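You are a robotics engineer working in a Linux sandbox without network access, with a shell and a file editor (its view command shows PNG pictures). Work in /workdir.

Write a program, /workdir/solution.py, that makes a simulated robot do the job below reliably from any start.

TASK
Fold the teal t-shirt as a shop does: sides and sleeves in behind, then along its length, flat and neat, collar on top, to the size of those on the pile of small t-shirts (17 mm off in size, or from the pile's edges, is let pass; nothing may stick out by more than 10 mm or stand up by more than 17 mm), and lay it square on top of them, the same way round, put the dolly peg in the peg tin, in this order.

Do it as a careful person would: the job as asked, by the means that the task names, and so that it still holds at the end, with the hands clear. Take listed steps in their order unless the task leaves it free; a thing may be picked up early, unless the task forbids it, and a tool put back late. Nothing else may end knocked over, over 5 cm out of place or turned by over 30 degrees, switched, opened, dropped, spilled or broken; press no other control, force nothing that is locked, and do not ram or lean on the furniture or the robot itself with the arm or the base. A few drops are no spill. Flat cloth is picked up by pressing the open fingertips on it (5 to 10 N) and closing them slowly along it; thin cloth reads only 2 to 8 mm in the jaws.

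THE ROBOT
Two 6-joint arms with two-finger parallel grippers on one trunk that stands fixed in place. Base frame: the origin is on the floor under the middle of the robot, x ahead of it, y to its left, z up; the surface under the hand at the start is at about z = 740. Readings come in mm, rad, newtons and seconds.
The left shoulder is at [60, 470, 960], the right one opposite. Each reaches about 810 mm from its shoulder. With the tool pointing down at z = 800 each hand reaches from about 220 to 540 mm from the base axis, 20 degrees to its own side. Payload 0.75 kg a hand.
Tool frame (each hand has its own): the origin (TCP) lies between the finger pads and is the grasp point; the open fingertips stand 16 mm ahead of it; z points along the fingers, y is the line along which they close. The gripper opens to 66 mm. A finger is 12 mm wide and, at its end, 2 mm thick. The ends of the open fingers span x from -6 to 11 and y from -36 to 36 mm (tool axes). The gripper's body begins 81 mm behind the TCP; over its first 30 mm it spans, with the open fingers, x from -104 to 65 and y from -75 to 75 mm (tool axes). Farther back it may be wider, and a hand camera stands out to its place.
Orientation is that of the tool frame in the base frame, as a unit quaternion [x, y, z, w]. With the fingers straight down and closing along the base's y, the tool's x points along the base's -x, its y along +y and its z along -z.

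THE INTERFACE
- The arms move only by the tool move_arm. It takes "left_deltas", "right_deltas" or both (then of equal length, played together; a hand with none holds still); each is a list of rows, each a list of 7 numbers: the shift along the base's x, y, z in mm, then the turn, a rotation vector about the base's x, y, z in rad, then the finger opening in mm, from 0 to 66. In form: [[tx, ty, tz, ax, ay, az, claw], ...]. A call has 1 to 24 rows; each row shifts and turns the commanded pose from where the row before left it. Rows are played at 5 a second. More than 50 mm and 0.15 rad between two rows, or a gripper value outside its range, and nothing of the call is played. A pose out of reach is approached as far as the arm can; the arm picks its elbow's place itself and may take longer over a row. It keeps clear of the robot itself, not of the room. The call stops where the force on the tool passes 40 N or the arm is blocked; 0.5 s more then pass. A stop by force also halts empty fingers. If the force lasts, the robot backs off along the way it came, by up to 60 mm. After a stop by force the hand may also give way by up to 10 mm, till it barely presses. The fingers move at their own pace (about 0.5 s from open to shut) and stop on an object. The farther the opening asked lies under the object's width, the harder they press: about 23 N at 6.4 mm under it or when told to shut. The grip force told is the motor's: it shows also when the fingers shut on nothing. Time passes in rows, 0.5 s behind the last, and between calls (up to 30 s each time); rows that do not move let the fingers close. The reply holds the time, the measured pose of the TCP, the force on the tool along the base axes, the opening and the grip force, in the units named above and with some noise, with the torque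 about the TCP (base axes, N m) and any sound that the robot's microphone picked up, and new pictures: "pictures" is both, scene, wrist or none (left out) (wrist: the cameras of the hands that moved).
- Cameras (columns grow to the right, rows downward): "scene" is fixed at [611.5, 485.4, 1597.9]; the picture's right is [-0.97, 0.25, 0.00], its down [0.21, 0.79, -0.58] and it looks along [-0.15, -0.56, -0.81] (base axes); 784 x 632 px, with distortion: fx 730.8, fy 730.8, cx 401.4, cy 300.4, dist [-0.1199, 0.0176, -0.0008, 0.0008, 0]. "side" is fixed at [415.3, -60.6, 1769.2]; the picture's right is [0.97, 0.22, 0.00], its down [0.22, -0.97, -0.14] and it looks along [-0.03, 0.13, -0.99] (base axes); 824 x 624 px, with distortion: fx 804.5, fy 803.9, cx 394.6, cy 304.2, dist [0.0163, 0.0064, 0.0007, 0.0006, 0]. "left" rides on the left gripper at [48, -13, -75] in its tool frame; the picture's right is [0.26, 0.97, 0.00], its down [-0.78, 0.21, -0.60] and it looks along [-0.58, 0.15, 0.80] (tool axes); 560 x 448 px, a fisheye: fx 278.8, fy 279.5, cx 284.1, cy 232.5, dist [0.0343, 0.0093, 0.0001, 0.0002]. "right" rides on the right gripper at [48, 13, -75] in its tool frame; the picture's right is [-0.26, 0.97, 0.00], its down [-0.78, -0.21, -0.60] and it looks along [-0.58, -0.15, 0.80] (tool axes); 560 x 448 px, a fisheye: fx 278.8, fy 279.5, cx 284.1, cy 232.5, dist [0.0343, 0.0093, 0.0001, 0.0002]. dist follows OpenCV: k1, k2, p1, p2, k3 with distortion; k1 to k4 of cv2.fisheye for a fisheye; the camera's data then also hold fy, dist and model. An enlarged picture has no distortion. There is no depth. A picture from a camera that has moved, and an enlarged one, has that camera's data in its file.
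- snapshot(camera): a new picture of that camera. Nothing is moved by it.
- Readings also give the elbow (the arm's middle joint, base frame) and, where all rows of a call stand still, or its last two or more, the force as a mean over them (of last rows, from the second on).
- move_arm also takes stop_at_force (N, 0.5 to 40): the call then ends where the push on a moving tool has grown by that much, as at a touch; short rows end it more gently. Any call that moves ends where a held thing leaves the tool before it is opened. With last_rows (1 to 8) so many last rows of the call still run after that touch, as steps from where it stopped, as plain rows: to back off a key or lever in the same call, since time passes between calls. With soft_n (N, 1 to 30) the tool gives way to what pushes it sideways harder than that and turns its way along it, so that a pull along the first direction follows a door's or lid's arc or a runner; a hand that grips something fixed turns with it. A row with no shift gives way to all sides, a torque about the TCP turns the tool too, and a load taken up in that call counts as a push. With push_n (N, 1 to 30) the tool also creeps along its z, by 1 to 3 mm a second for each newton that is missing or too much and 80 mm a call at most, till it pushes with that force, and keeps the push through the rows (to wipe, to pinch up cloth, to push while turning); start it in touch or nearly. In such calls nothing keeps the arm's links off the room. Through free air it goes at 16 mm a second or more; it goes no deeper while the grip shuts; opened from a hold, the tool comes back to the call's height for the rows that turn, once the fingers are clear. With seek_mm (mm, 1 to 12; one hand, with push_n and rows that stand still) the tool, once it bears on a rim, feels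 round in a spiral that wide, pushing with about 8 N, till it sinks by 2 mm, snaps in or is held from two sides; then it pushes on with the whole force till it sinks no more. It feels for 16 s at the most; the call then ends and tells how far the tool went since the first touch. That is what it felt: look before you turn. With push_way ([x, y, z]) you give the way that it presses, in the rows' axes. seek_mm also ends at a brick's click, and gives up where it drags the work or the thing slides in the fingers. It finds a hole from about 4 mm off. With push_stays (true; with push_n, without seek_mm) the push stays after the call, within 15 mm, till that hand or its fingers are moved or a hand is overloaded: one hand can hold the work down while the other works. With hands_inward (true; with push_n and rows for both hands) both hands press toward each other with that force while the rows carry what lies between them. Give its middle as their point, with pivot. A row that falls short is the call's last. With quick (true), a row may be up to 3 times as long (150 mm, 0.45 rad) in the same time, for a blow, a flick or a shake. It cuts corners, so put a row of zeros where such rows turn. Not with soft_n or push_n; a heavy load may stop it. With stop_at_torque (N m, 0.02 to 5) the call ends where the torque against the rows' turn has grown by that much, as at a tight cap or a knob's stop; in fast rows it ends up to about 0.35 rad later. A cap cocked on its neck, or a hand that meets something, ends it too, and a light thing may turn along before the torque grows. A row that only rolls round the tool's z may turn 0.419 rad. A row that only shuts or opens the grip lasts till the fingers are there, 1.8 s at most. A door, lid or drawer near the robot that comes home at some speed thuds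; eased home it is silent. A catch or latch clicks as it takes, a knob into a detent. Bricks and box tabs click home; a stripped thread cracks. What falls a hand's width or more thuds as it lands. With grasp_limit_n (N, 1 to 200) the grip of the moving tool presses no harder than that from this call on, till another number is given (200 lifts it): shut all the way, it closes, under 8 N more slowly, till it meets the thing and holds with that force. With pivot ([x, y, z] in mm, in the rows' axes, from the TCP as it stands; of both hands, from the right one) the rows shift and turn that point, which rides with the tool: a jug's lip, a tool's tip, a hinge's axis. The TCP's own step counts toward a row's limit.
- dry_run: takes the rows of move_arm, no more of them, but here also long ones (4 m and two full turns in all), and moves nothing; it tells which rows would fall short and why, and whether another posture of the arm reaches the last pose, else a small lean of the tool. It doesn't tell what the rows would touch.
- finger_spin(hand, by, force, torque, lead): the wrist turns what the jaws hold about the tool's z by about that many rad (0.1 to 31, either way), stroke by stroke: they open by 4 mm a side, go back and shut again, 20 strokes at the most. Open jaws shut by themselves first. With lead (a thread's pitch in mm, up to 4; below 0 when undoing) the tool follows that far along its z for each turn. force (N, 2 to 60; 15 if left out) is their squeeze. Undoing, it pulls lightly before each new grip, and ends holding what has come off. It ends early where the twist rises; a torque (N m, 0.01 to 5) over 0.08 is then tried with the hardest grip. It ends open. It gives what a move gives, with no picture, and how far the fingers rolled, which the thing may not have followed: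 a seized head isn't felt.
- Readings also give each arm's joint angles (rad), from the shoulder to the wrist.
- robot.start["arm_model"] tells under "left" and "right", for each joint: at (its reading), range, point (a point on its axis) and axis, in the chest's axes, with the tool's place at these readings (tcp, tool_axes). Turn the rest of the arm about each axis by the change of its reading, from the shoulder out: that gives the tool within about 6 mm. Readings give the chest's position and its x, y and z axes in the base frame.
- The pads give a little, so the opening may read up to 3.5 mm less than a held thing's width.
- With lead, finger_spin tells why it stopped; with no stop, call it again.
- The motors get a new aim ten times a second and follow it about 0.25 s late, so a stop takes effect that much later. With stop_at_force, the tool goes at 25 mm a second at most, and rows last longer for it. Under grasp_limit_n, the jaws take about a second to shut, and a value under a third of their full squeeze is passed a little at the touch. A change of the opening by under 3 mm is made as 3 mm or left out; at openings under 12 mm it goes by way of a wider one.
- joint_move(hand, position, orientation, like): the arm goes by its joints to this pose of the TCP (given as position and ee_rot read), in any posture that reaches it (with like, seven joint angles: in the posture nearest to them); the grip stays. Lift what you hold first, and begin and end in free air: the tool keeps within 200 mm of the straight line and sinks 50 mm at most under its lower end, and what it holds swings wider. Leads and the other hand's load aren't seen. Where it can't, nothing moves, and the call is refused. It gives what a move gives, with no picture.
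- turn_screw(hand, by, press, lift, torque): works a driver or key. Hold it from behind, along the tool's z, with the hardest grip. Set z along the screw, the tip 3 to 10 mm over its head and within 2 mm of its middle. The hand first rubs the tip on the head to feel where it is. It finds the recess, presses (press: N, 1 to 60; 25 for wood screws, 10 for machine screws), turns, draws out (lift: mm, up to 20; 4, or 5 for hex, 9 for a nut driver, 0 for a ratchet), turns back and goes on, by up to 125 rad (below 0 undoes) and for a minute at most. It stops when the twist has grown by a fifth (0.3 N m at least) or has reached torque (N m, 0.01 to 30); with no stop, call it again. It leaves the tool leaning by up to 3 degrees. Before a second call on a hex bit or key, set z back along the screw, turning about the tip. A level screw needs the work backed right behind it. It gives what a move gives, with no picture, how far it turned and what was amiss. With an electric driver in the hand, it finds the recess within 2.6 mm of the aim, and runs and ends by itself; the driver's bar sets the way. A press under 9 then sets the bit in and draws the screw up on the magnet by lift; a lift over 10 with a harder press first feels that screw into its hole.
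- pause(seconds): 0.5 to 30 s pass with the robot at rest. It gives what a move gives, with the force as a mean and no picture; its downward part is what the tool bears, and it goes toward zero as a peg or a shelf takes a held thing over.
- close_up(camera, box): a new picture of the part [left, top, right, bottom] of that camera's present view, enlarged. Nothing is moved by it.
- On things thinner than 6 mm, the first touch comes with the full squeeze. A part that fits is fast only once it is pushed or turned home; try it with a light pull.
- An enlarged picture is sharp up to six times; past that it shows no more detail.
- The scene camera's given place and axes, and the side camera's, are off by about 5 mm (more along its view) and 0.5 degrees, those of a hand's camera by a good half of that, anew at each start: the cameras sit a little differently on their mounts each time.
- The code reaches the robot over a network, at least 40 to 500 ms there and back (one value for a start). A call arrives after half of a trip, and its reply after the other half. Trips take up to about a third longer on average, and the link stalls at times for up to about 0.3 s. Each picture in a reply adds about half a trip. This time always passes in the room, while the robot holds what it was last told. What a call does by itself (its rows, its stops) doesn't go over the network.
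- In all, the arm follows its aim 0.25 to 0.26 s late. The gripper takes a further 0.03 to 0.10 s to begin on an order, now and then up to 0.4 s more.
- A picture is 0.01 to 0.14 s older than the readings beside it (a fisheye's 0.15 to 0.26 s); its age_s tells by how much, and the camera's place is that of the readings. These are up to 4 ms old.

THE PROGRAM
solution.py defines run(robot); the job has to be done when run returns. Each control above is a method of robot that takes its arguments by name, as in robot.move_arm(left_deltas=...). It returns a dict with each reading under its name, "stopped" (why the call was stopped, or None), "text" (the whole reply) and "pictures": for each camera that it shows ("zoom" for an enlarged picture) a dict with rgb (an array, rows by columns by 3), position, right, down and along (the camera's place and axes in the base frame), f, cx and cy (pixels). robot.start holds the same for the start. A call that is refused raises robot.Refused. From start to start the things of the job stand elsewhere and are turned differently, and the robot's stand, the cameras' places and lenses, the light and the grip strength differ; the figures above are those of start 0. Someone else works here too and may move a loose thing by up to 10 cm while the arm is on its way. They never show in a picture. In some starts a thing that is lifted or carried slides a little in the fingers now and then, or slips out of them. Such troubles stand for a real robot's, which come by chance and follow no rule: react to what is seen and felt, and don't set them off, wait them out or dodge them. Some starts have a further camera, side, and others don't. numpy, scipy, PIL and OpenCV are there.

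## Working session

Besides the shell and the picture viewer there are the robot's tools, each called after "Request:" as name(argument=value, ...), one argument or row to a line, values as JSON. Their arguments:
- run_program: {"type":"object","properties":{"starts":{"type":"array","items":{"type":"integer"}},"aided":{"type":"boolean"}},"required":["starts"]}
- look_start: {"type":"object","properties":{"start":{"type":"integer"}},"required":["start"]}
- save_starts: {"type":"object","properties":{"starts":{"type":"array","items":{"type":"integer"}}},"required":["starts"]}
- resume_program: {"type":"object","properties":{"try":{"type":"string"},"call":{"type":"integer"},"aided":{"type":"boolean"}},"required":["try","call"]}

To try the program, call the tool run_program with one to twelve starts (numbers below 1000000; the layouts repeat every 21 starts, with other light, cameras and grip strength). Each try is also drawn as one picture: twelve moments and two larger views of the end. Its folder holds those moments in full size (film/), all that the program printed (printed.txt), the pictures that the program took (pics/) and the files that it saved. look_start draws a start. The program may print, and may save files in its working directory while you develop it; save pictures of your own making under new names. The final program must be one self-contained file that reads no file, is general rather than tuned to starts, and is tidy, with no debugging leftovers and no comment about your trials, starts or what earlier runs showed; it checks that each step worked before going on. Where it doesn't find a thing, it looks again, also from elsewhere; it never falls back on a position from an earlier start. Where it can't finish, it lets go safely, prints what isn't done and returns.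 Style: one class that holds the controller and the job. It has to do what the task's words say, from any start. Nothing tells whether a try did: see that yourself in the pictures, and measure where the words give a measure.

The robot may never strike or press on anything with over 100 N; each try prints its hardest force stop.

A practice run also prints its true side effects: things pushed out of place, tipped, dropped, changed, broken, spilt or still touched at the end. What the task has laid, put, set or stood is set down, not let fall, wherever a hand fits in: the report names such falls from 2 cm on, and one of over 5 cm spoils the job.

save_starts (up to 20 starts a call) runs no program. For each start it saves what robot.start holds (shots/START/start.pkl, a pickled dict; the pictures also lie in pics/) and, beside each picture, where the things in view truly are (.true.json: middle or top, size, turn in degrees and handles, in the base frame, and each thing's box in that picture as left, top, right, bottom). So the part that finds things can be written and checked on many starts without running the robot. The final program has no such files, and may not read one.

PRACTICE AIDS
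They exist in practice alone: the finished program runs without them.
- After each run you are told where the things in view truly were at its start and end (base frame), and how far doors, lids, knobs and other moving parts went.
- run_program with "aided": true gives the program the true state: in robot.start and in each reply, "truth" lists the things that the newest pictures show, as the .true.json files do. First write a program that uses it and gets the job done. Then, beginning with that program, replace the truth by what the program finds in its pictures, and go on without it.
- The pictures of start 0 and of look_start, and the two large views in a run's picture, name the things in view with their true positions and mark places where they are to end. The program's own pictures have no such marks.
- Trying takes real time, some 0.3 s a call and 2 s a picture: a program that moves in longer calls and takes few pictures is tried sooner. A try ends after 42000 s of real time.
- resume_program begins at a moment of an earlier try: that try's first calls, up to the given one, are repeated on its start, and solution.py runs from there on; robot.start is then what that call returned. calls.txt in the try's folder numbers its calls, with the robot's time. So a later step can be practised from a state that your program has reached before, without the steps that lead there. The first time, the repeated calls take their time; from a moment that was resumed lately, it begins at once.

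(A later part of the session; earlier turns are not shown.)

```bash
cd /workdir; cat runs/008_start28/out.txt | cut -c1-250
```

```text
#1 t=2.3 real=2 l:[ 303.   468.7 1081.9] e=[ 3.1 -1.2  1.9] F=[ 6.1 -0.6  3.2] gap=65.9 r:[ 303.5 -468.4 1081.6] e=[3.7 1.4 1.6] F=[ 4.7 -0.1 -0.1] gap=65.9
   shirt [[540.0, -91.0, 741.0], [495.0, -42.0, 741.0], [465.0, -12.0, 745.0], [602.0, -146.0, 741.0]] [496.0, 24.0, 741.0] 0.24 813.0 {}
every row is in reach {'stopped': None, 'every row is in reach': '', 'truth': [{'name': 'teal t-shirt', 'centre': [522.0, -88.0, 766.0], 'corners': [[478.0, -179.0, 771.0], [638.0, -156.0, 747.0], [530.0, 26.0, 748.0], [405.0, -78.0, 745.0]], 'top_z'
#2 t=12.9 real=5 l:[336.6 143.6 752.7] e=[-1.1  0.7  9.7] F=[-2.   2.4  8.1] gap=0.0
#3 t=18.6 real=6 l:[352.3 460.1 869. ] e=[-7.4  0.3 -4. ] F=[-0.7 -1.  -5.2] gap=35.1
#4 t=22.3 real=4 l:[575.6 258.6 773.4] e=[-2.6  1.3  5.4] F=[ 1.9 -1.2  4. ] gap=2.5
#5 t=26.3 real=5 l:[692.4 468.3 868.3] e=[ -6.8  -1.5 -29.5] F=[-0.5  0.2 -4.7] gap=25.4
#6 t=29.0 real=2 l:[ 302.9  468.8 1082.7] e=[ 2.8 -1.   2.7] F=[6.5 0.2 3.1] gap=65.5 r:[ 302.7 -469.9 1082. ] e=[ 2.8 -0.1  2. ] F=[4.5 0.1 0.7] gap=65.9
   shirt [[540.0, -91.0, 741.0], [495.0, -42.0, 741.0], [465.0, -12.0, 745.0], [602.0, -146.0, 741.0]] [496.0, 24.0, 741.0] 0.24 813.0 {}
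   shirt [[540.0, -91.0, 741.0], [495.0, -42.0, 741.0], [465.0, -12.0, 745.0], [602.0, -146.0, 741.0]] [496.0, 24.0, 741.0] 0.24 813.0 {}
#8 t=33.4 real=13 l:[462.1  29.  743.6] e=[-5.6  5.4 -0.3] F=[-6.8  5.5  4. ] gap=60.5 r:[ 617.8 -153.7  745.1] e=[-4.  -5.2  1.1] F=[-11.1 -10.3   4.8] gap=59.8
#9 t=39.3 real=194 l:[464.2  27.  740.4] e=[-3.6  3.5 -3.6] F=[-8.5  8.7 10.7] gap=2.1 r:[ 620.  -149.6  744.6] e=[-2.  -1.2  0.5] F=[-5.4 -1.8  9.6] gap=6.5
#10 t=40.3 real=57 l:[459.5  39.3 755. ] e=[ -4.4   0.  -25.2] F=[ 7.8 -7.  -5.9] gap=2.1 r:[ 613.9 -163.8  754.6] e=[ -5.9  -2.  -29.8] F=[12.  10.2 -6.1] gap=6.1
#11 t=43.4 real=104 l:[ 476.9  137.4 1155.5] e=[  7.3  -7.9 -24.3] F=[-1.   0.  -4.9] gap=2.1 r:[ 475.2  -98.1 1161. ] e=[  5.3   6.8 -18.8] F=[-3.2 -6.6 -5.4] gap=4.6
#12 t=49.1 real=153 l:[321.  144.5 766.8] e=[ 1.1 -0.6 -7.2] F=[ 3.7 -5.6 -1. ] gap=2.1 r:[ 318.2 -111.1  758.4] e=[ -1.5  -5.6 -15.6] F=[ 7.2  8.6 -4.2] gap=4.6
#13 t=50.1 real=31 l:[289.8 145.2 748.6] e=[-0.1  0.1 -7.4] F=[ 5.3 -6.6 -1.2] gap=2.1 r:[ 289.3 -110.5  744.7] e=[ -0.5  -5.1 -11.3] F=[ 5.4  7.  -2.2] gap=4.6
#14 t=52.2 real=52 l:[287.2 148.1 850.1] e=[ -2.6   2.7 -15.9] F=[-0.1  0.8 -4.7] gap=40.1 r:[ 288.5 -110.5  847. ] e=[ -1.2  -5.  -19. ] F=[ 0.2 -0.2 -4. ] gap=39.7
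#15 t=54.9 real=30 l:[ 302.3  466.  1073.4] e=[ 2.6 -4.1 -6.6] F=[ 0.5 -1.  -4.9] gap=65.9 r:[ 303.2 -466.9 1072.2] e=[ 3.7  3.  -7.8] F=[ 1.   0.7 -4.9] gap=65.7
   shirt [[425.0, -140.0, 742.0], [538.0, 1.0, 742.0], [416.0, 104.0, 741.0], [258.0, -94.0, 606.0]] [257.0, 137.0, 710.0] 0.6 793.0 {}
#18 t=60.0 real=15 l:[518.9   1.4 739.6] e=[-0.   1.8 -4.4] F=[-11.8   9.1   5.9] gap=44.9 r:[ 426.3 -120.3  748.1] e=[ 2.9 -0.7  4.1] F=[-0.3  0.   8.4] gap=44.7
#19 t=62.6 real=84 l:[521.1  -2.5 738.9] e=[ 2.1 -1.9 -5.2] F=[-12.4   9.8   8.9] gap=5.2 r:[ 427.2 -118.2  748. ] e=[3.7 1.2 3.9] F=[-0.4  0.1  8.7] gap=6.9
#20 t=66.4 real=96 l:[ 454.9   98.4 1163.6] e=[-14.  -33.4 -16.5] F=[-11.  -17.2 -10.3] gap=5.2 r:[ 448.  -100.  1167.8] e=[-21.1  31.4 -12.2] F=[-12.8  12.7 -11.5] gap=6.9
#21 t=72.1 real=133 l:[316.8 124.3 767.8] e=[-3.  -7.6 -6.2] F=[  5.6 -14.9  -1.5] gap=4.8 r:[ 315.7 -126.6  765.9] e=[-4.   5.4 -8.1] F=[ 3.1 13.9  0. ] gap=3.6
#22 t=73.6 real=36 l:[292.9 133.3 750.4] e=[ 3.   1.2 -5.6] F=[-0.9  2.   2.6] gap=4.8 r:[ 287.3 -137.1  745.4] e=[ -2.4  -4.7 -10.6] F=[ 0.5  1.4 -0.1] gap=0.8
     ['stopped in row 1 (right hand): the held thing left the tool; the commanded pose is now the measured one']
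#23 t=75.1 real=20 l:[290.7 135.1 848.2] e=[ -1.9   1.5 -12.2] F=[ 0.6 -0.2 -4.8] gap=39.9 r:[ 286.9 -138.9  845. ] e=[ -0.2  -1.5 -10.4] F=[ 0.1 -0.6 -6. ] gap=39.9
#24 t=78.2 real=2 l:[ 304.2  464.9 1078.2] e=[ 4.4 -5.3 -1.8] F=[ 1.2 -1.  -5.1] gap=65.7 r:[ 304.4 -463.8 1078.1] e=[ 4.5  6.2 -1.9] F=[ 0.8  0.2 -4.6] gap=65.7
   shirt [[374.0, -67.0, 746.0], [310.0, 140.0, 746.0], [487.0, 197.0, 741.0], [475.0, -149.0, 741.0]] [553.0, 23.0, 748.0] 0.55 784.0 {}
side (np.float64(618.5848126622788), [array([388.9, -53.9]), array([ 461.2, -130.1])], array([-0.1, -1. ]), True)
H2 left of axis True
#27 t=82.5 real=4 l:[390.4 -46.1 841. ] e=[ 1.6  7.4 97. ] F=[-8.2 15.8 -0.5] gap=44.7 r:[ 461.3 -130.1  840. ] e=[ 0.1  0.1 96. ] F=[-7.9 -8.1  0.3] gap=44.7
     ['left hand out of reach, approached as far as the arm can: row 14 (row 14: the arm would meet the other arm; short by 7.0 mm and 0.0 rad)']
#28 t=84.5 real=3 l:[388.9 -45.5 820.1] e=[ -1.4   0.2 -20.9] F=[  8.5 -16.   -1.3] gap=0.0 r:[ 463.4 -126.9  837.9] e=[ 1.9  3.2 -2.1] F=[-0.2 -1.6  1.9] gap=0.0
keep True faceup False toward True
#29 t=87.7 real=4 l:[ 472.4  131.  1228.1] e=[ 2.4 -6.5 18. ] F=[-4.8  5.4 -3.2] gap=0.0 r:[ 476.5 -172.1 1198. ] e=[  6.8   6.  -11.8] F=[-4.1 -4.3 -7.5] gap=0.0
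#30 t=92.3 real=7 l:[300.4 139.  767. ] e=[ 0.5  1.1 11. ] F=[ 5.7 -7.2  0.3] gap=0.0 r:[ 300.3 -180.4  752.2] e=[ 0.4 -2.3 -3.8] F=[ 3.3  4.5 -1.6] gap=0.0
#31 t=94.8 real=33 l:[299.  137.7 872.6] e=[-1.  -0.2  6.6] F=[-0.1  0.8 -4.8] gap=39.9 r:[ 297.2 -182.7  854.5] e=[ -2.5  -4.4 -11.5] F=[ 1.1 -1.3 -4.4] gap=39.9
#32 t=97.3 real=3 l:[ 304.6  461.5 1097.9] e=[ 4.6 -7.9 17.9] F=[-0.7 -1.5 -5.5] gap=65.9 r:[ 302.7 -466.1 1076.4] e=[ 3.   3.8 -3.6] F=[ 0.4  1.8 -3.7] gap=65.9
   shirt [[374.0, -67.0, 746.0], [310.0, 142.0, 746.0], [487.0, 197.0, 741.0], [475.0, -149.0, 741.0]] [553.0, 23.0, 748.0] 0.55 784.0 {}
#35 t=103.0 real=4 r:[ 443.7 -118.6 1148.7] e=[ 4.1  1.6 -1.2] F=[ -9.5 -10.5 -10.3] gap=65.9
#37 t=109.0 real=14 l:[462.7 170.6 770.8] e=[ 2.2 -2.6 26.8] F=[ 2.2 -0.9  3.6] gap=39.9 r:[329.9 126.5 750.1] e=[ 2.6 -2.3  6.1] F=[ -3.7 -14.1   9.4] gap=39.9
#38 t=111.7 real=63 l:[459.6 172.4 744.4] e=[-0.8 -1.   0.4] F=[-5.4  3.9  2.8] gap=0.0 r:[329.9 130.2 749.9] e=[2.6 1.3 5.8] F=[0.1 1.6 7.4] gap=4.6
#39 t=114.4 real=67 l:[452.6  63.6 753.3] e=[-0.1  1.6 -2.7] F=[-10.9  10.4   1.4] gap=0.0 r:[326.1 123.2 750.6] e=[-0.6 -1.3 -5.2] F=[0.5 4.1 5.7] gap=4.4
#40 t=117.6 real=57 l:[451.   64.3 836.9] e=[ -1.4   1.9 -29.1] F=[-0.6  0.6 -4.3] gap=25.0 r:[324.1 116.9 826.3] e=[ -2.5  -7.  -39.2] F=[-0.6 -1.  -3.7] gap=24.6
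#41 t=121.3 real=6 l:[ 304.2  462.9 1076.6] e=[ 4.3 -6.9 -3.4] F=[ 1.2 -0.6 -4.8] gap=65.7 r:[ 298.6 -468.2 1072. ] e=[-1.1  1.8 -8. ] F=[-4.   0.8 -4.1] gap=65.9
   shirt [[386.0, -58.0, 746.0], [307.0, 126.0, 745.0], [483.0, 200.0, 741.0], [475.0, -149.0, 741.0]] [552.0, 26.0, 749.0] 0.55 783.0 {}
#44 t=127.0 real=18 l:[393.3 -58.5 745.8] e=[ 0.2 -2.1  1.7] F=[-8.7 15.9  5.5] gap=39.9 r:[ 450.9 -124.2  743.7] e=[-0.8 -1.9 -0.3] F=[-0.3 -0.1  7.5] gap=39.9
#45 t=133.1 real=137 l:[395.1 -61.3 744.9] e=[ 2.  -4.8  0.8] F=[-3.5  8.5 10.5] gap=4.0 r:[ 451.  -122.1  743.4] e=[-0.7  0.1 -0.6] F=[-0.5 -1.7  8.4] gap=3.8
#46 t=135.4 real=45 l:[388.6 -49.8 747.1] e=[-4.4  2.2 -8.9] F=[-7.3  8.1  4.6] gap=4.0 r:[471.9 -50.5 777.9] e=[ 17.5 -54.7  24. ] F=[  2.  -11.2  -0.1] gap=3.8
     ['right hand out of reach, approached as far as the arm can: row 7 (row 7: the arm would meet the other arm; short by 15.0 mm and 0.122 rad)']
#47 t=137.2 real=24 l:[385.8 -50.1 838. ] e=[ -2.6  -0.8 -18.9] F=[-6.8  5.3 -2. ] gap=25.0 r:[464.  -41.3 864.6] e=[ -7.6   9.4 -23.2] F=[ 5.3 -4.3 -7.8] gap=24.8
#48 t=140.5 real=4 l:[ 305.4  464.8 1080.3] e=[ 5.7 -5.   0.3] F=[ 0.9  0.1 -5.5] gap=65.9 r:[ 288.8 -446.4 1085.2] e=[-11.   23.1   5.2] F=[ 0.5  0.9 -4.9] gap=65.9
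   shirt [[387.0, -46.0, 753.0], [310.0, 124.0, 745.0], [483.0, 200.0, 741.0], [478.0, -127.0, 741.0]] [555.0, 27.0, 747.0] 0.54 781.0 {}
```

```bash
cd /workdir; ls; ls runs | tail -30; cat lib.py
```

```text
__pycache__
cam.py
lib.py
pics
runs
shots
solution.py
start0
tools
view
006_start12
006_start13
006_start14
006_start2
006_start3
006_start4
006_start5
006_start8
006_start9
007_start12
007_start21
007_start27
007_start28
007_start33
007_start49
007_start54
007_start6
007_start7
008_start0
008_start12
008_start21
008_start27
008_start28
008_start33
008_start48
008_start49
008_start54
008_start6
008_start7
008_start8
import numpy as np, time, pickle, cv2, os
from scipy.spatial.transform import Rotation as Rot
from cam import Cam
np.set_printoptions(precision=1,suppress=True,linewidth=200)
TABLE=740.
SH={'left':np.array([60,470,960.]),'right':np.array([60,-470,960.])}
HANDS=('left','right')
A=lambda *a: np.array(a,float)
def unit(v): v=np.asarray(v,float); return v/max(np.linalg.norm(v),1e-9)
def wrap(a,p=2*np.pi): return (a+p/2)%p-p/2
def ang(v): return np.arctan2(v[1],v[0])
def toolR(yaw,tilt=0.,roll=0.):
    f=A(np.cos(yaw),np.sin(yaw),0); y=A(-f[1],f[0],0); z=np.sin(tilt)*f-np.cos(tilt)*A(0,0,1)
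    return np.column_stack([np.cross(y,z),y,z])@Rot.from_rotvec([0,0,roll]).as_matrix()
def frame(P):
    R=toolR(*P[3:6]); return P[:3]-16*R[:,2],R
def radial(h,p): d=np.asarray(p)[:2]-SH[h][:2]; return np.arctan2(d[1],d[0])
def ik(h,p,R):
    w=p-199.7*R[:,2]-SH[h]; d=np.linalg.norm(w); r=np.hypot(w[0],w[1])
    L1,L2=305.9,300.
    dd=min(d,L1+L2-.01)
    el=np.arctan2(w[2],r)
    a1=el+np.arccos(np.clip((L1*L1+dd*dd-L2*L2)/(2*L1*dd),-1,1)); a2=el-np.arccos(np.clip((L2*L2+dd*dd-L1*L1)/(2*L2*dd),-1,1))
    f=A(w[0]/r,w[1]/r,0); fore=np.cos(a2)*f+A(0,0,np.sin(a2))
    pitch=np.arccos(np.clip(fore@R[:,2],-1,1))
    ax=unit(np.cross(fore,R[:,2])); lat=A(-f[1],f[0],0)
    q4=np.arctan2(np.cross(lat,ax)@fore,lat@ax)
    q6=np.arctan2(np.cross(ax,R[:,1])@R[:,2],ax@R[:,1])
    return L1+L2-d,pitch,q6,np.pi/2-a1,q4
def ok(h,P,m=10):
    s,pi,q6,q2,q4=ik(h,*frame(P))
    return s>m and .2<pi<2.12 and abs(q6)<2.95 and -1.7<q2<1.2 and abs(q4)<1.9
def pose(h,tip,yaw=None,t0=0.,roll=0.,m=12,tmax=2.):
    yaw=radial(h,tip) if yaw is None else yaw
    for t in np.arange(t0,tmax,.03):
        P=A(*tip,yaw,t,roll)
        if ok(h,P,m): return P
    return None
def across(h,tip,close,tmax=.8,t0=0.,m=12):
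    """pose at tip with the closing axis as near as possible to the angle close"""
    r=radial(h,tip); d=wrap(close+np.pi/2-r,np.pi)
    for u in np.linspace(1,0,11):
        P=pose(h,tip,r+d*u,tmax=tmax,t0=t0,m=m)
        if P is not None: return P
LOG=[None]
def say(*a):
    if LOG[0] is None: LOG[0]=open('out.txt','a')
    print(*a,file=LOG[0],flush=True)
class Bot:
    def __init__(s,robot):
        s.r=robot; s.last=robot.start; s.log=[]; s.cmd={}; s.P={}; s.grip={}; s.n=0; s.truth={}; s.mode=0
        s.start=int(os.getcwd().split('start')[-1].split('_')[0])
        s.note(robot.start,'start',{},0)
        for h in SH:
            s.sync(h); s.grip[h]=66. if s.last[h+'_finger_gap']>60 else (0. if s.last[h+'_gripper_force']>5 else s.last[h+'_finger_gap'])
            p,R=s.cmd[h]; tip=p+16*R[:,2]; yaw=ang(R[:,1])-np.pi/2; r=radial(h,tip); yaw=r+wrap(yaw-r)
            s.P[h]=A(*tip,yaw,np.arctan2(R[:2,2]@[np.cos(yaw),np.sin(yaw)],-R[2,2]),0)
    def read(s,h): return np.array(s.last[h+'_position']),Rot.from_quat(s.last[h+'_ee_rot']).as_matrix()
    def tip(s,h): p,R=s.read(h); return p+16*R[:,2]
    def sync(s,h):
        s.cmd[h]=s.read(h)
        if h in s.P: s.P[h]=A(*s.tip(h),*s.P[h][3:])
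    def note(s,r,name,kw,dt):
        if 'left_position' in r: s.last=r
        for t in r.get('truth',[]) or []: s.truth[t['name']+('_top' if 'top' in t else '')]=t
        e={k:v for k,v in r.items() if k!='pictures'}; e['call']=(name,kw); e['n']=s.n; e['dt']=dt; e['cmd']=dict(s.cmd)
        e['pics']={}
        for c,p in r.get('pictures',{}).items():
            e['pics'][c]={k:v for k,v in p.items() if k!='rgb'}; e['pics'][c]['file']=f'p{s.n:03d}_{c}.jpg'
            cv2.imwrite(e['pics'][c]['file'],p['rgb'][:,:,::-1],[cv2.IMWRITE_JPEG_QUALITY,98,cv2.IMWRITE_JPEG_SAMPLING_FACTOR,cv2.IMWRITE_JPEG_SAMPLING_FACTOR_444])
        s.log.append(e); pickle.dump(s.log,open('log.pkl','wb'))
    def call(s,name,**kw):
        t=time.time(); r=getattr(s.r,name)(**kw); s.n+=1; s.note(r,name,kw,time.time()-t)
        if name=='move_arm':
            o=f"#{s.n} t={r['time_s']} real={time.time()-t:.0f}"
            for h in SH:
                if h+'_deltas' in kw: o+=f" {h[0]}:{s.tip(h)} e={np.array(r[h+'_position'])-s.cmd[h][0]} F={np.array(r[h+'_wrist_force'])} gap={r[h+'_finger_gap']}"
            say(o)
            x=[l for l in r['text'].split('\n') if not l.startswith(('left_','right_','chest','time','left joints','right joints','stops so'))]
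            if x: say('    ',x)
        return r
    def path(s,W,step=45,rot=.14,**kw):
        """W: hand -> list of (pose,grip[,step])"""
        rows={h:[] for h in W}; ends={h:[] for h in W}; P={h:s.P[h] for h in W}; cur={h:s.cmd[h] for h in W}
        for i in range(len(next(iter(W.values())))):
            Q={h:P[h] if W[h][i][0] is None else W[h][i][0] for h in W}; st=min(W[h][i][2] if len(W[h][i])>2 else step for h in W)
            n=1
            for h in W:
                d=Q[h]-P[h]; n=max(n,int(np.ceil(max(np.linalg.norm(d[:3])/st,np.hypot(d[4],abs(d[3]-d[5]*np.cos(Q[h][4]))+abs(d[5]*np.sin(Q[h][4])))/(rot-.01))-1e-6)))
                if W[h][i][1] is not None: s.grip[h]=W[h][i][1]
            for k in range(1,n+1):
                seg={}; m=1
                for h in W:
                    X=P[h]+(Q[h]-P[h])*k/n
                    if k<n and not ok(h,X,3):
                        Y=pose(h,X[:3],X[3],X[4],X[5],m=3,tmax=X[4]+.5); X=X if Y is None else Y
                    f=frame(X); d=f[0]-cur[h][0]; a=Rot.from_matrix(f[1]@cur[h][1].T).as_rotvec(); seg[h]=(d,a,cur[h],X); cur[h]=f
                    m=max(m,int(np.ceil(max(np.linalg.norm(d)/49.5,np.linalg.norm(a)/.149))))
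                for h,(d,a,c,X) in seg.items():
                    for j in range(1,m+1):
                        rows[h].append([*map(float,d/m),*map(float,a/m),float(s.grip[h])]); ends[h].append(((c[0]+d*j/m,Rot.from_rotvec(a*j/m).as_matrix()@c[1]),X))
            P=Q
        N=len(next(iter(rows.values()))); pics=kw.pop('pictures',None)
        for i in range(0,N,24):
            k=dict(kw)
            if pics and i+24>=N: k['pictures']=pics
            for h in W: k[h+'_deltas']=rows[h][i:i+24]; s.cmd[h],s.P[h]=ends[h][min(i+24,N)-1]
            r=s.call('move_arm',**k)
            s.cut=bool(r['stopped']) or 'out of reach' in r['text']
            if s.cut or 'push_n' in kw:
                for h in W:
                    if s.cut: s.P[h]=min(ends[h][i:i+24],key=lambda e:np.linalg.norm(e[0][0]-s.read(h)[0])+300*Rot.from_matrix(e[0][1].T@s.read(h)[1]).magnitude())[1]
                    s.sync(h)
                if s.cut: break
        return r
    def go(s,h,P=None,g=None,**kw): return s.path({h:[(P,g)]},**kw)
    def snap(s,*cams):
        return [s.call('snapshot',camera=c)['pictures'][c] for c in cams]
    def shirt(s):
        t=s.truth['teal t-shirt']; say('   shirt',t['own_corners'],t['neck'],t['lies_open'],t['top_z'],{k:v for k,v in t.items() if k not in('own_corners','neck','lies_open','top_z','name','centre','corners','box')}); return np.array(t['own_corners']+[t['neck']])
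    # ---- cloth
    def at(s,h,tip,t0=None):
        """same heading as now, at another place"""
        P=s.P[h]; r=radial(h,tip); d=P[3]-r
        for u in np.linspace(1,0,11):
            Q=pose(h,tip,r+d*u,t0=0 if t0 is None else t0,tmax=np.interp(tip[2],[745,850,1100],[.8,1.1,2.]))
            if Q is not None: return Q
        say('UNREACHABLE',h,tip); return A(*tip,r,.8,0)
    def settle(s,hs,ax=(1,1,0)):
        W={}
        for h in hs:
            e=(s.tip(h)-s.P[h][:3])*ax; s.cmd[h]=(s.cmd[h][0]+e,s.cmd[h][1]); W[h]=[(None,None)]
        return s.path(W)
    def pinch(s,G,g=50,z=TABLE,push=6,pic=None,t0=0.):
        """G: hand -> (xy, closing angle)"""
        W={}
        for h,(xy,close) in G.items():
            P=across(h,A(*xy,z+100),close,m=8,tmax=.85,t0=t0)
            if P is None: say('UNREACHABLE pinch',h,xy); P=A(*xy,z+100,radial(h,xy),.85,0)
            Q=pose(h,A(*xy,z),P[3],P[4],m=8,tmax=.9); Q=P if Q is None else Q; P[4]=Q[4]
            up=s.P[h].copy(); up[2]=max(up[2],z+100)
            W[h]=[(up,g),(P,g),(A(*xy,z+4,*P[3:]),g,35)]
        s.path(W,pictures=pic)
        if len(G)==1 or s.mode==0: s.path({h:[(None,g),(None,0)] for h in G},push_n=push,push_way=[0,0,-1],pictures=pic)
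        else: s.path({h:[(s.P[h]+A(0,0,-14,0,0,0),g),(None,0)] for h in G},pictures=pic)
    def carry(s,T,step=45,**kw):
        return s.path({h:[(s.at(h,A(*t)),None) for t in L] for h,L in T.items()},step=step,**kw)
    def release(s,hs,g=40,up=110,**kw):
        s.path({h:[(None,g),(s.P[h]+A(0,0,up,0,0,0),g)] for h in hs},**kw)
    def look(s,c=(450,-30),cams=('scene','side')):
        s.path({'left':[(pose('left',(300,470,1080)),66)],'right':[(pose('right',(300,-470,1080)),66)]}); s.snap(*cams); return s.shirt()
```

```bash
cd /workdir; cat solution.py; cat cam.py; cat tools/mont.py
```

```text
import sys; sys.path.insert(0,'/workdir')
from lib import *
SG={'left':1,'right':-1}
def probe(b,n):
    rng=np.random.default_rng(b.start); out=[]
    while len(out)<n:
        c=A(rng.uniform(350,500),rng.uniform(-50,50),rng.uniform(800,1000)); a=rng.uniform(.2,np.pi-.2); u=A(np.cos(a),np.sin(a),0)
        P={h:A(*(c+u*SG[h]*170),radial(h,c)+rng.uniform(-1.3,1.3),rng.uniform(0,.8),0) for h in HANDS}
        if not all(ok(h,P[h]) and ok(h,P[h]-A(*u*SG[h]*130,0,0,0)) for h in HANDS): continue
        rows={}
        for h in HANDS:
            f=frame(P[h]); d=f[0]-b.cmd[h][0]; r=Rot.from_matrix(f[1]@b.cmd[h][1].T).as_rotvec()
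            rows[h+'_deltas']=[[*map(float,d),*map(float,r),30.]]+[[*map(float,-u*SG[h]*6),0,0,0,30.]]*23
        r=b.r.dry_run(**rows); out.append((P,u,r['text']))
    pickle.dump(out,open('probe.pkl','wb')); say(out[0][2], {k:v for k,v in r.items() if k not in('text','pictures')})
def clear(b,yl):
    h='left'; t=b.truth['dolly peg']; p=A(*t['centre'][:2],743); P=across(h,p,np.radians(t['yaw']))
    b.path({h:[(P+A(0,0,100,0,0,0),50),(P,50,30),(None,0)]})
    q=A(360,yl-45,743); Q=across(h,q,np.pi/2)
    b.path({h:[(P+A(0,0,25,0,0,0),0),(Q+A(0,0,25,0,0,0),0),(Q,0,15),(None,35),(Q+A(0,0,130,0,0,0),35)]})
    t=b.truth['peg tin']; a=np.radians(t['yaw']); n=A(-np.sin(a),np.cos(a)); n=-n*np.sign(n[0]); p=A(*(t['centre'][:2]+n*73),768)
    n2=A(np.cos(a),np.sin(a)); n2*=np.sign(n2[1]); p=A(*(t['centre'][:2]+n2*48+n*20),768); P=across(h,p,ang(n2),t0=.3)
    b.path({h:[(P+A(0,0,100,0,0,0),30),(P,30,30),(None,0)]})
    Q=pose(h,A(700,yl-35,768),P[3],P[4]); P[4]=P[4]
    b.path({h:[(P+A(0,0,8,0,0,0),0),(Q+A(0,0,8,0,0,0),0,30),(Q,0),(None,25),(Q+A(0,0,130,0,0,0),25)]})
def lay(b,w,y0,toward=True,H=440,x_end=None,shake=False):
    T=lambda L:{h:[(x,y0+SG[h]*w,z) for x,z in L] for h in HANDS}
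    if toward: L=[(630,740+H),(610,740+H-70),(x_end+90,810),(x_end,756)]
    else: L=[(300,740+H),(320,740+H-70),(x_end-90,810),(x_end,756)]
    b.carry({h:[b.P[h][:3]+A(0,0,90),(470,y0+SG[h]*w,740+H)] for h in HANDS},pictures='scene')
    b.carry(T(L)); b.release(HANDS)
def axes(K):
    m=(K[0,:2]+K[1,:2])/2; u=unit(K[4,:2]-m); return m,u,A(-u[1],u[0])
def fold(b,K,side,v):
    m,u,n=axes(K); n=n*np.sign(n[0])*side
    H=max(K[:2,:2],key=lambda p:p@n); S=max(K[2:4,:2],key=lambda p:p@n)
    pts=[H-n*12+u*(18 if v%2 else 40),S-n*(25 if v%2 else 45)-u*25]; pts.sort(key=lambda p:-p[1])
    b.pinch({h:(p,ang(n)) for h,p in zip(HANDS,pts)},g=40,pic='wrist')
    T={}
    for h,p in zip(HANDS,pts):
        d=(p-m)@n-88; T[h]=[(*(p-n*d*(1-np.cos(a))),750+max(d-12,10)*np.sin(a)*.85+(6 if a>2 else 0)) for a in np.linspace(0,np.pi,7)[1:]]
    b.carry(T,step=40,pictures='both'); b.release(HANDS,g=25)
def run(robot):
    b=Bot(robot); v={7:0,28:1,49:2,12:3,33:4,54:5,6:0,27:1,48:2,0:3,21:4,8:5}[b.start]; b.mode=v//3
    b.look(cams=()); probe(b,25)
    clear(b,{0:400,6:445,7:505,8:395,12:520}[b.start%21]); b.look(cams=('side',))
    K=b.shirt(); t=b.truth['teal t-shirt']; c=np.array(t['centre'])[:2]
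    a=ang(K[4,:2]-c)-ang(A(5,115)); R=np.array([[np.cos(a),-np.sin(a)],[np.sin(a),np.cos(a)]])
    tipA=c+R@A(-22,122); tipB=c+R@A(80,-85)
    b.pinch({'left':(tipA,ang(tipA-c)+np.pi/2),'right':(tipB,ang(tipB-c)+np.pi/2)},g=60,t0=.5)
    b.path({h:[(b.P[h]+A(0,SG[h]*12,40,0,0,0),None)] for h in HANDS})
    lay(b,125,20,x_end=290); K=b.look()
    if v%3:
        m,u,n=axes(K); Hs=sorted(K[:2,:2],key=lambda p:-p[1]); e=unit(Hs[0]-Hs[1])
        b.pinch({h:(p+u*14-e*SG[h]*14,ang(u)) for h,p in zip(HANDS,Hs)},g=45,pic='wrist',t0=.3)
        lay(b,132,0,x_end=290); K=b.look()
    if v%3==2:
        pass
    best=None
    m,u,n=axes(K)
    for sd in(1,-1):
        H=max(K[:2,:2],key=lambda p:p@n*sd); S=max(K[2:4,:2],key=lambda p:p@n*sd); pts=[H-n*sd*14+u*14,S-n*sd*18-u*15]
        for o in(pts,pts[::-1]):
            far=max(np.linalg.norm(p-SH[h][:2]) for h,p in zip(HANDS,o))
            if best is None or far<best[0]: best=(far,o,n*sd,o is pts)
    far,o,nn,hemleft=best; say('side',best)
    up=(K[1,:2]-K[0,:2])@n>0; say('H2 left of axis',up)
    b.pinch({h:(p,ang(nn)) for h,p in zip(HANDS,o)},g=45,pic='wrist',t0=.2)
    e=o[0]-o[1]; keep=(e[0]*nn[1]-e[1]*nn[0])>0
    faceup=not up
    toward=(keep!=faceup); say('keep',keep,'faceup',faceup,'toward',toward)
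    lay(b,158,-20,toward,H=470,x_end=300 if toward else 630); K=b.look()
    b.go('right',pose('right',(440,-120,1150),t0=.3,roll=-1.5)); b.snap('right')
    for side in((1,-1) if v%2 else(-1,1)):
        fold(b,K,side,v); b.look()
import numpy as np, cv2, json, glob, pickle
from scipy.spatial.transform import Rotation as Rot
class Cam:
    def __init__(s,p):
        s.rgb=p.get('rgb'); s.p=np.array(p['position'],float); s.R=np.column_stack([p['right'],p['down'],p['along']]).astype(float)
        u,_,v=np.linalg.svd(s.R); s.R=u@v
        s.f=np.array([p['f'],p.get('fy',p['f'])]); s.c=np.array([p['cx'],p['cy']]); s.model=p.get('model'); s.d=np.array(p.get('dist',[0]*5),float)
    def proj(s,P):
        q=(np.asarray(P,float)-s.p)@s.R
        if s.model=='fisheye':
            r=np.hypot(q[...,0],q[...,1])+1e-9; t=np.arctan2(r,q[...,2]); t2=t*t
            k=t*(1+t2*(s.d[0]+t2*(s.d[1]+t2*(s.d[2]+t2*s.d[3]))))/r
            return q[...,:2]*k[...,None]*s.f+s.c
        z=np.maximum(q[...,2],1e-3); x=q[...,0]/z; y=q[...,1]/z; r2=x*x+y*y; k1,k2,p1,p2,k3=s.d
        k=1+r2*(k1+r2*(k2+r2*k3))
        uv=np.stack([x*k+2*p1*x*y+p2*(r2+2*x*x),y*k+p1*(r2+2*y*y)+2*p2*x*y],-1)*s.f+s.c
        uv[r2>1.5]=-1e4
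        return uv
    def ray(s,uv):
        m=(np.asarray(uv,float)-s.c)/s.f
        if s.model=='fisheye':
            r=np.linalg.norm(m,axis=-1)+1e-9; t=r.copy()
            for _ in range(8): t2=t*t; t=r/(1+t2*(s.d[0]+t2*(s.d[1]+t2*(s.d[2]+t2*s.d[3]))))
            q=np.concatenate([m*(np.sin(t)/r)[...,None],np.cos(t)[...,None]],-1)
        else:
            x,y=m[...,0].copy(),m[...,1].copy(); k1,k2,p1,p2,k3=s.d
            for _ in range(10):
                r2=x*x+y*y; k=1+r2*(k1+r2*(k2+r2*k3))
                x,y=(m[...,0]-2*p1*x*y-p2*(r2+2*x*x))/k,(m[...,1]-p1*(r2+2*y*y)-2*p2*x*y)/k
            q=np.stack([x,y,np.ones_like(x)],-1); q/=np.linalg.norm(q,axis=-1,keepdims=True)
        return q@s.R.T
    def hit(s,uv,z=740.):
        d=s.ray(uv); return s.p+d*((z-s.p[2])/d[...,2])[...,None]
    def top(s,z=740.,box=(100,1000,-900,500),res=2.,img=None):
        X,Y=np.meshgrid(np.arange(box[1],box[0],-res),np.arange(box[3],box[2],-res),indexing='ij')
        uv=s.proj(np.stack([X,Y,np.full_like(X,z)],-1)).astype(np.float32)
        return cv2.remap(s.rgb if img is None else img,uv[...,0],uv[...,1],cv2.INTER_LINEAR)
def load(f):
    p=json.load(open(f[:-4]+'.json')); p['rgb']=cv2.imread(f)[:,:,::-1].copy(); return Cam(p)
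def logcams(run):
    log=pickle.load(open(run+'/log.pkl','rb')); out=[]
    last={}
    for e in log:
        for k in last:
            if k not in e: e[k]=last[k]
        last={k:v for k,v in e.items() if k.startswith(('left_','right_','time_s'))}
        for n,p in e['pics'].items():
            p=dict(p); p['rgb']=cv2.imread(run+'/'+p['file'])[:,:,::-1].copy(); c=Cam(p); c.name=n; c.e=e; c.file=run+'/'+p['file']; out.append(c)
    return log,out
def classes(rgb):
    f=cv2.GaussianBlur(rgb,(0,0),.7).astype(np.float32)
    mx=f.max(2); mn=f.min(2); pale=(mx>.6*np.percentile(mx,95))&(mx-mn<.3*mx)&(mx<250)
    w=np.median(f[pale],axis=0); f=f/w
    hsv=cv2.cvtColor(f,cv2.COLOR_RGB2HSV); H,S,V=hsv[...,0],hsv[...,1],hsv[...,2]
    return dict(H=H,S=S,V=V,f=f)
import sys,cv2,numpy as np
def mont(ims,cols,w,labels=None):
    h=int(w*ims[0].shape[0]/ims[0].shape[1])
    rows=(len(ims)+cols-1)//cols
    M=np.zeros((rows*h,cols*w,3),np.uint8)
    for i,im in enumerate(ims):
        s=min(w/im.shape[1],h/im.shape[0])
        t=cv2.resize(im,(int(im.shape[1]*s),int(im.shape[0]*s)),interpolation=cv2.INTER_AREA)
        if labels: cv2.putText(t,str(labels[i]),(4,16),0,0.55,(0,0,255),2)
        M[i//cols*h:i//cols*h+t.shape[0],i%cols*w:i%cols*w+t.shape[1]]=t
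    return M
if __name__=='__main__':
    out,cols,w=sys.argv[1],int(sys.argv[2]),int(sys.argv[3])
    fs=sys.argv[4:]
    cv2.imwrite(out,mont([cv2.imread(f) for f in fs],cols,w,[f.split('/')[-1][:-4] for f in fs]))
```

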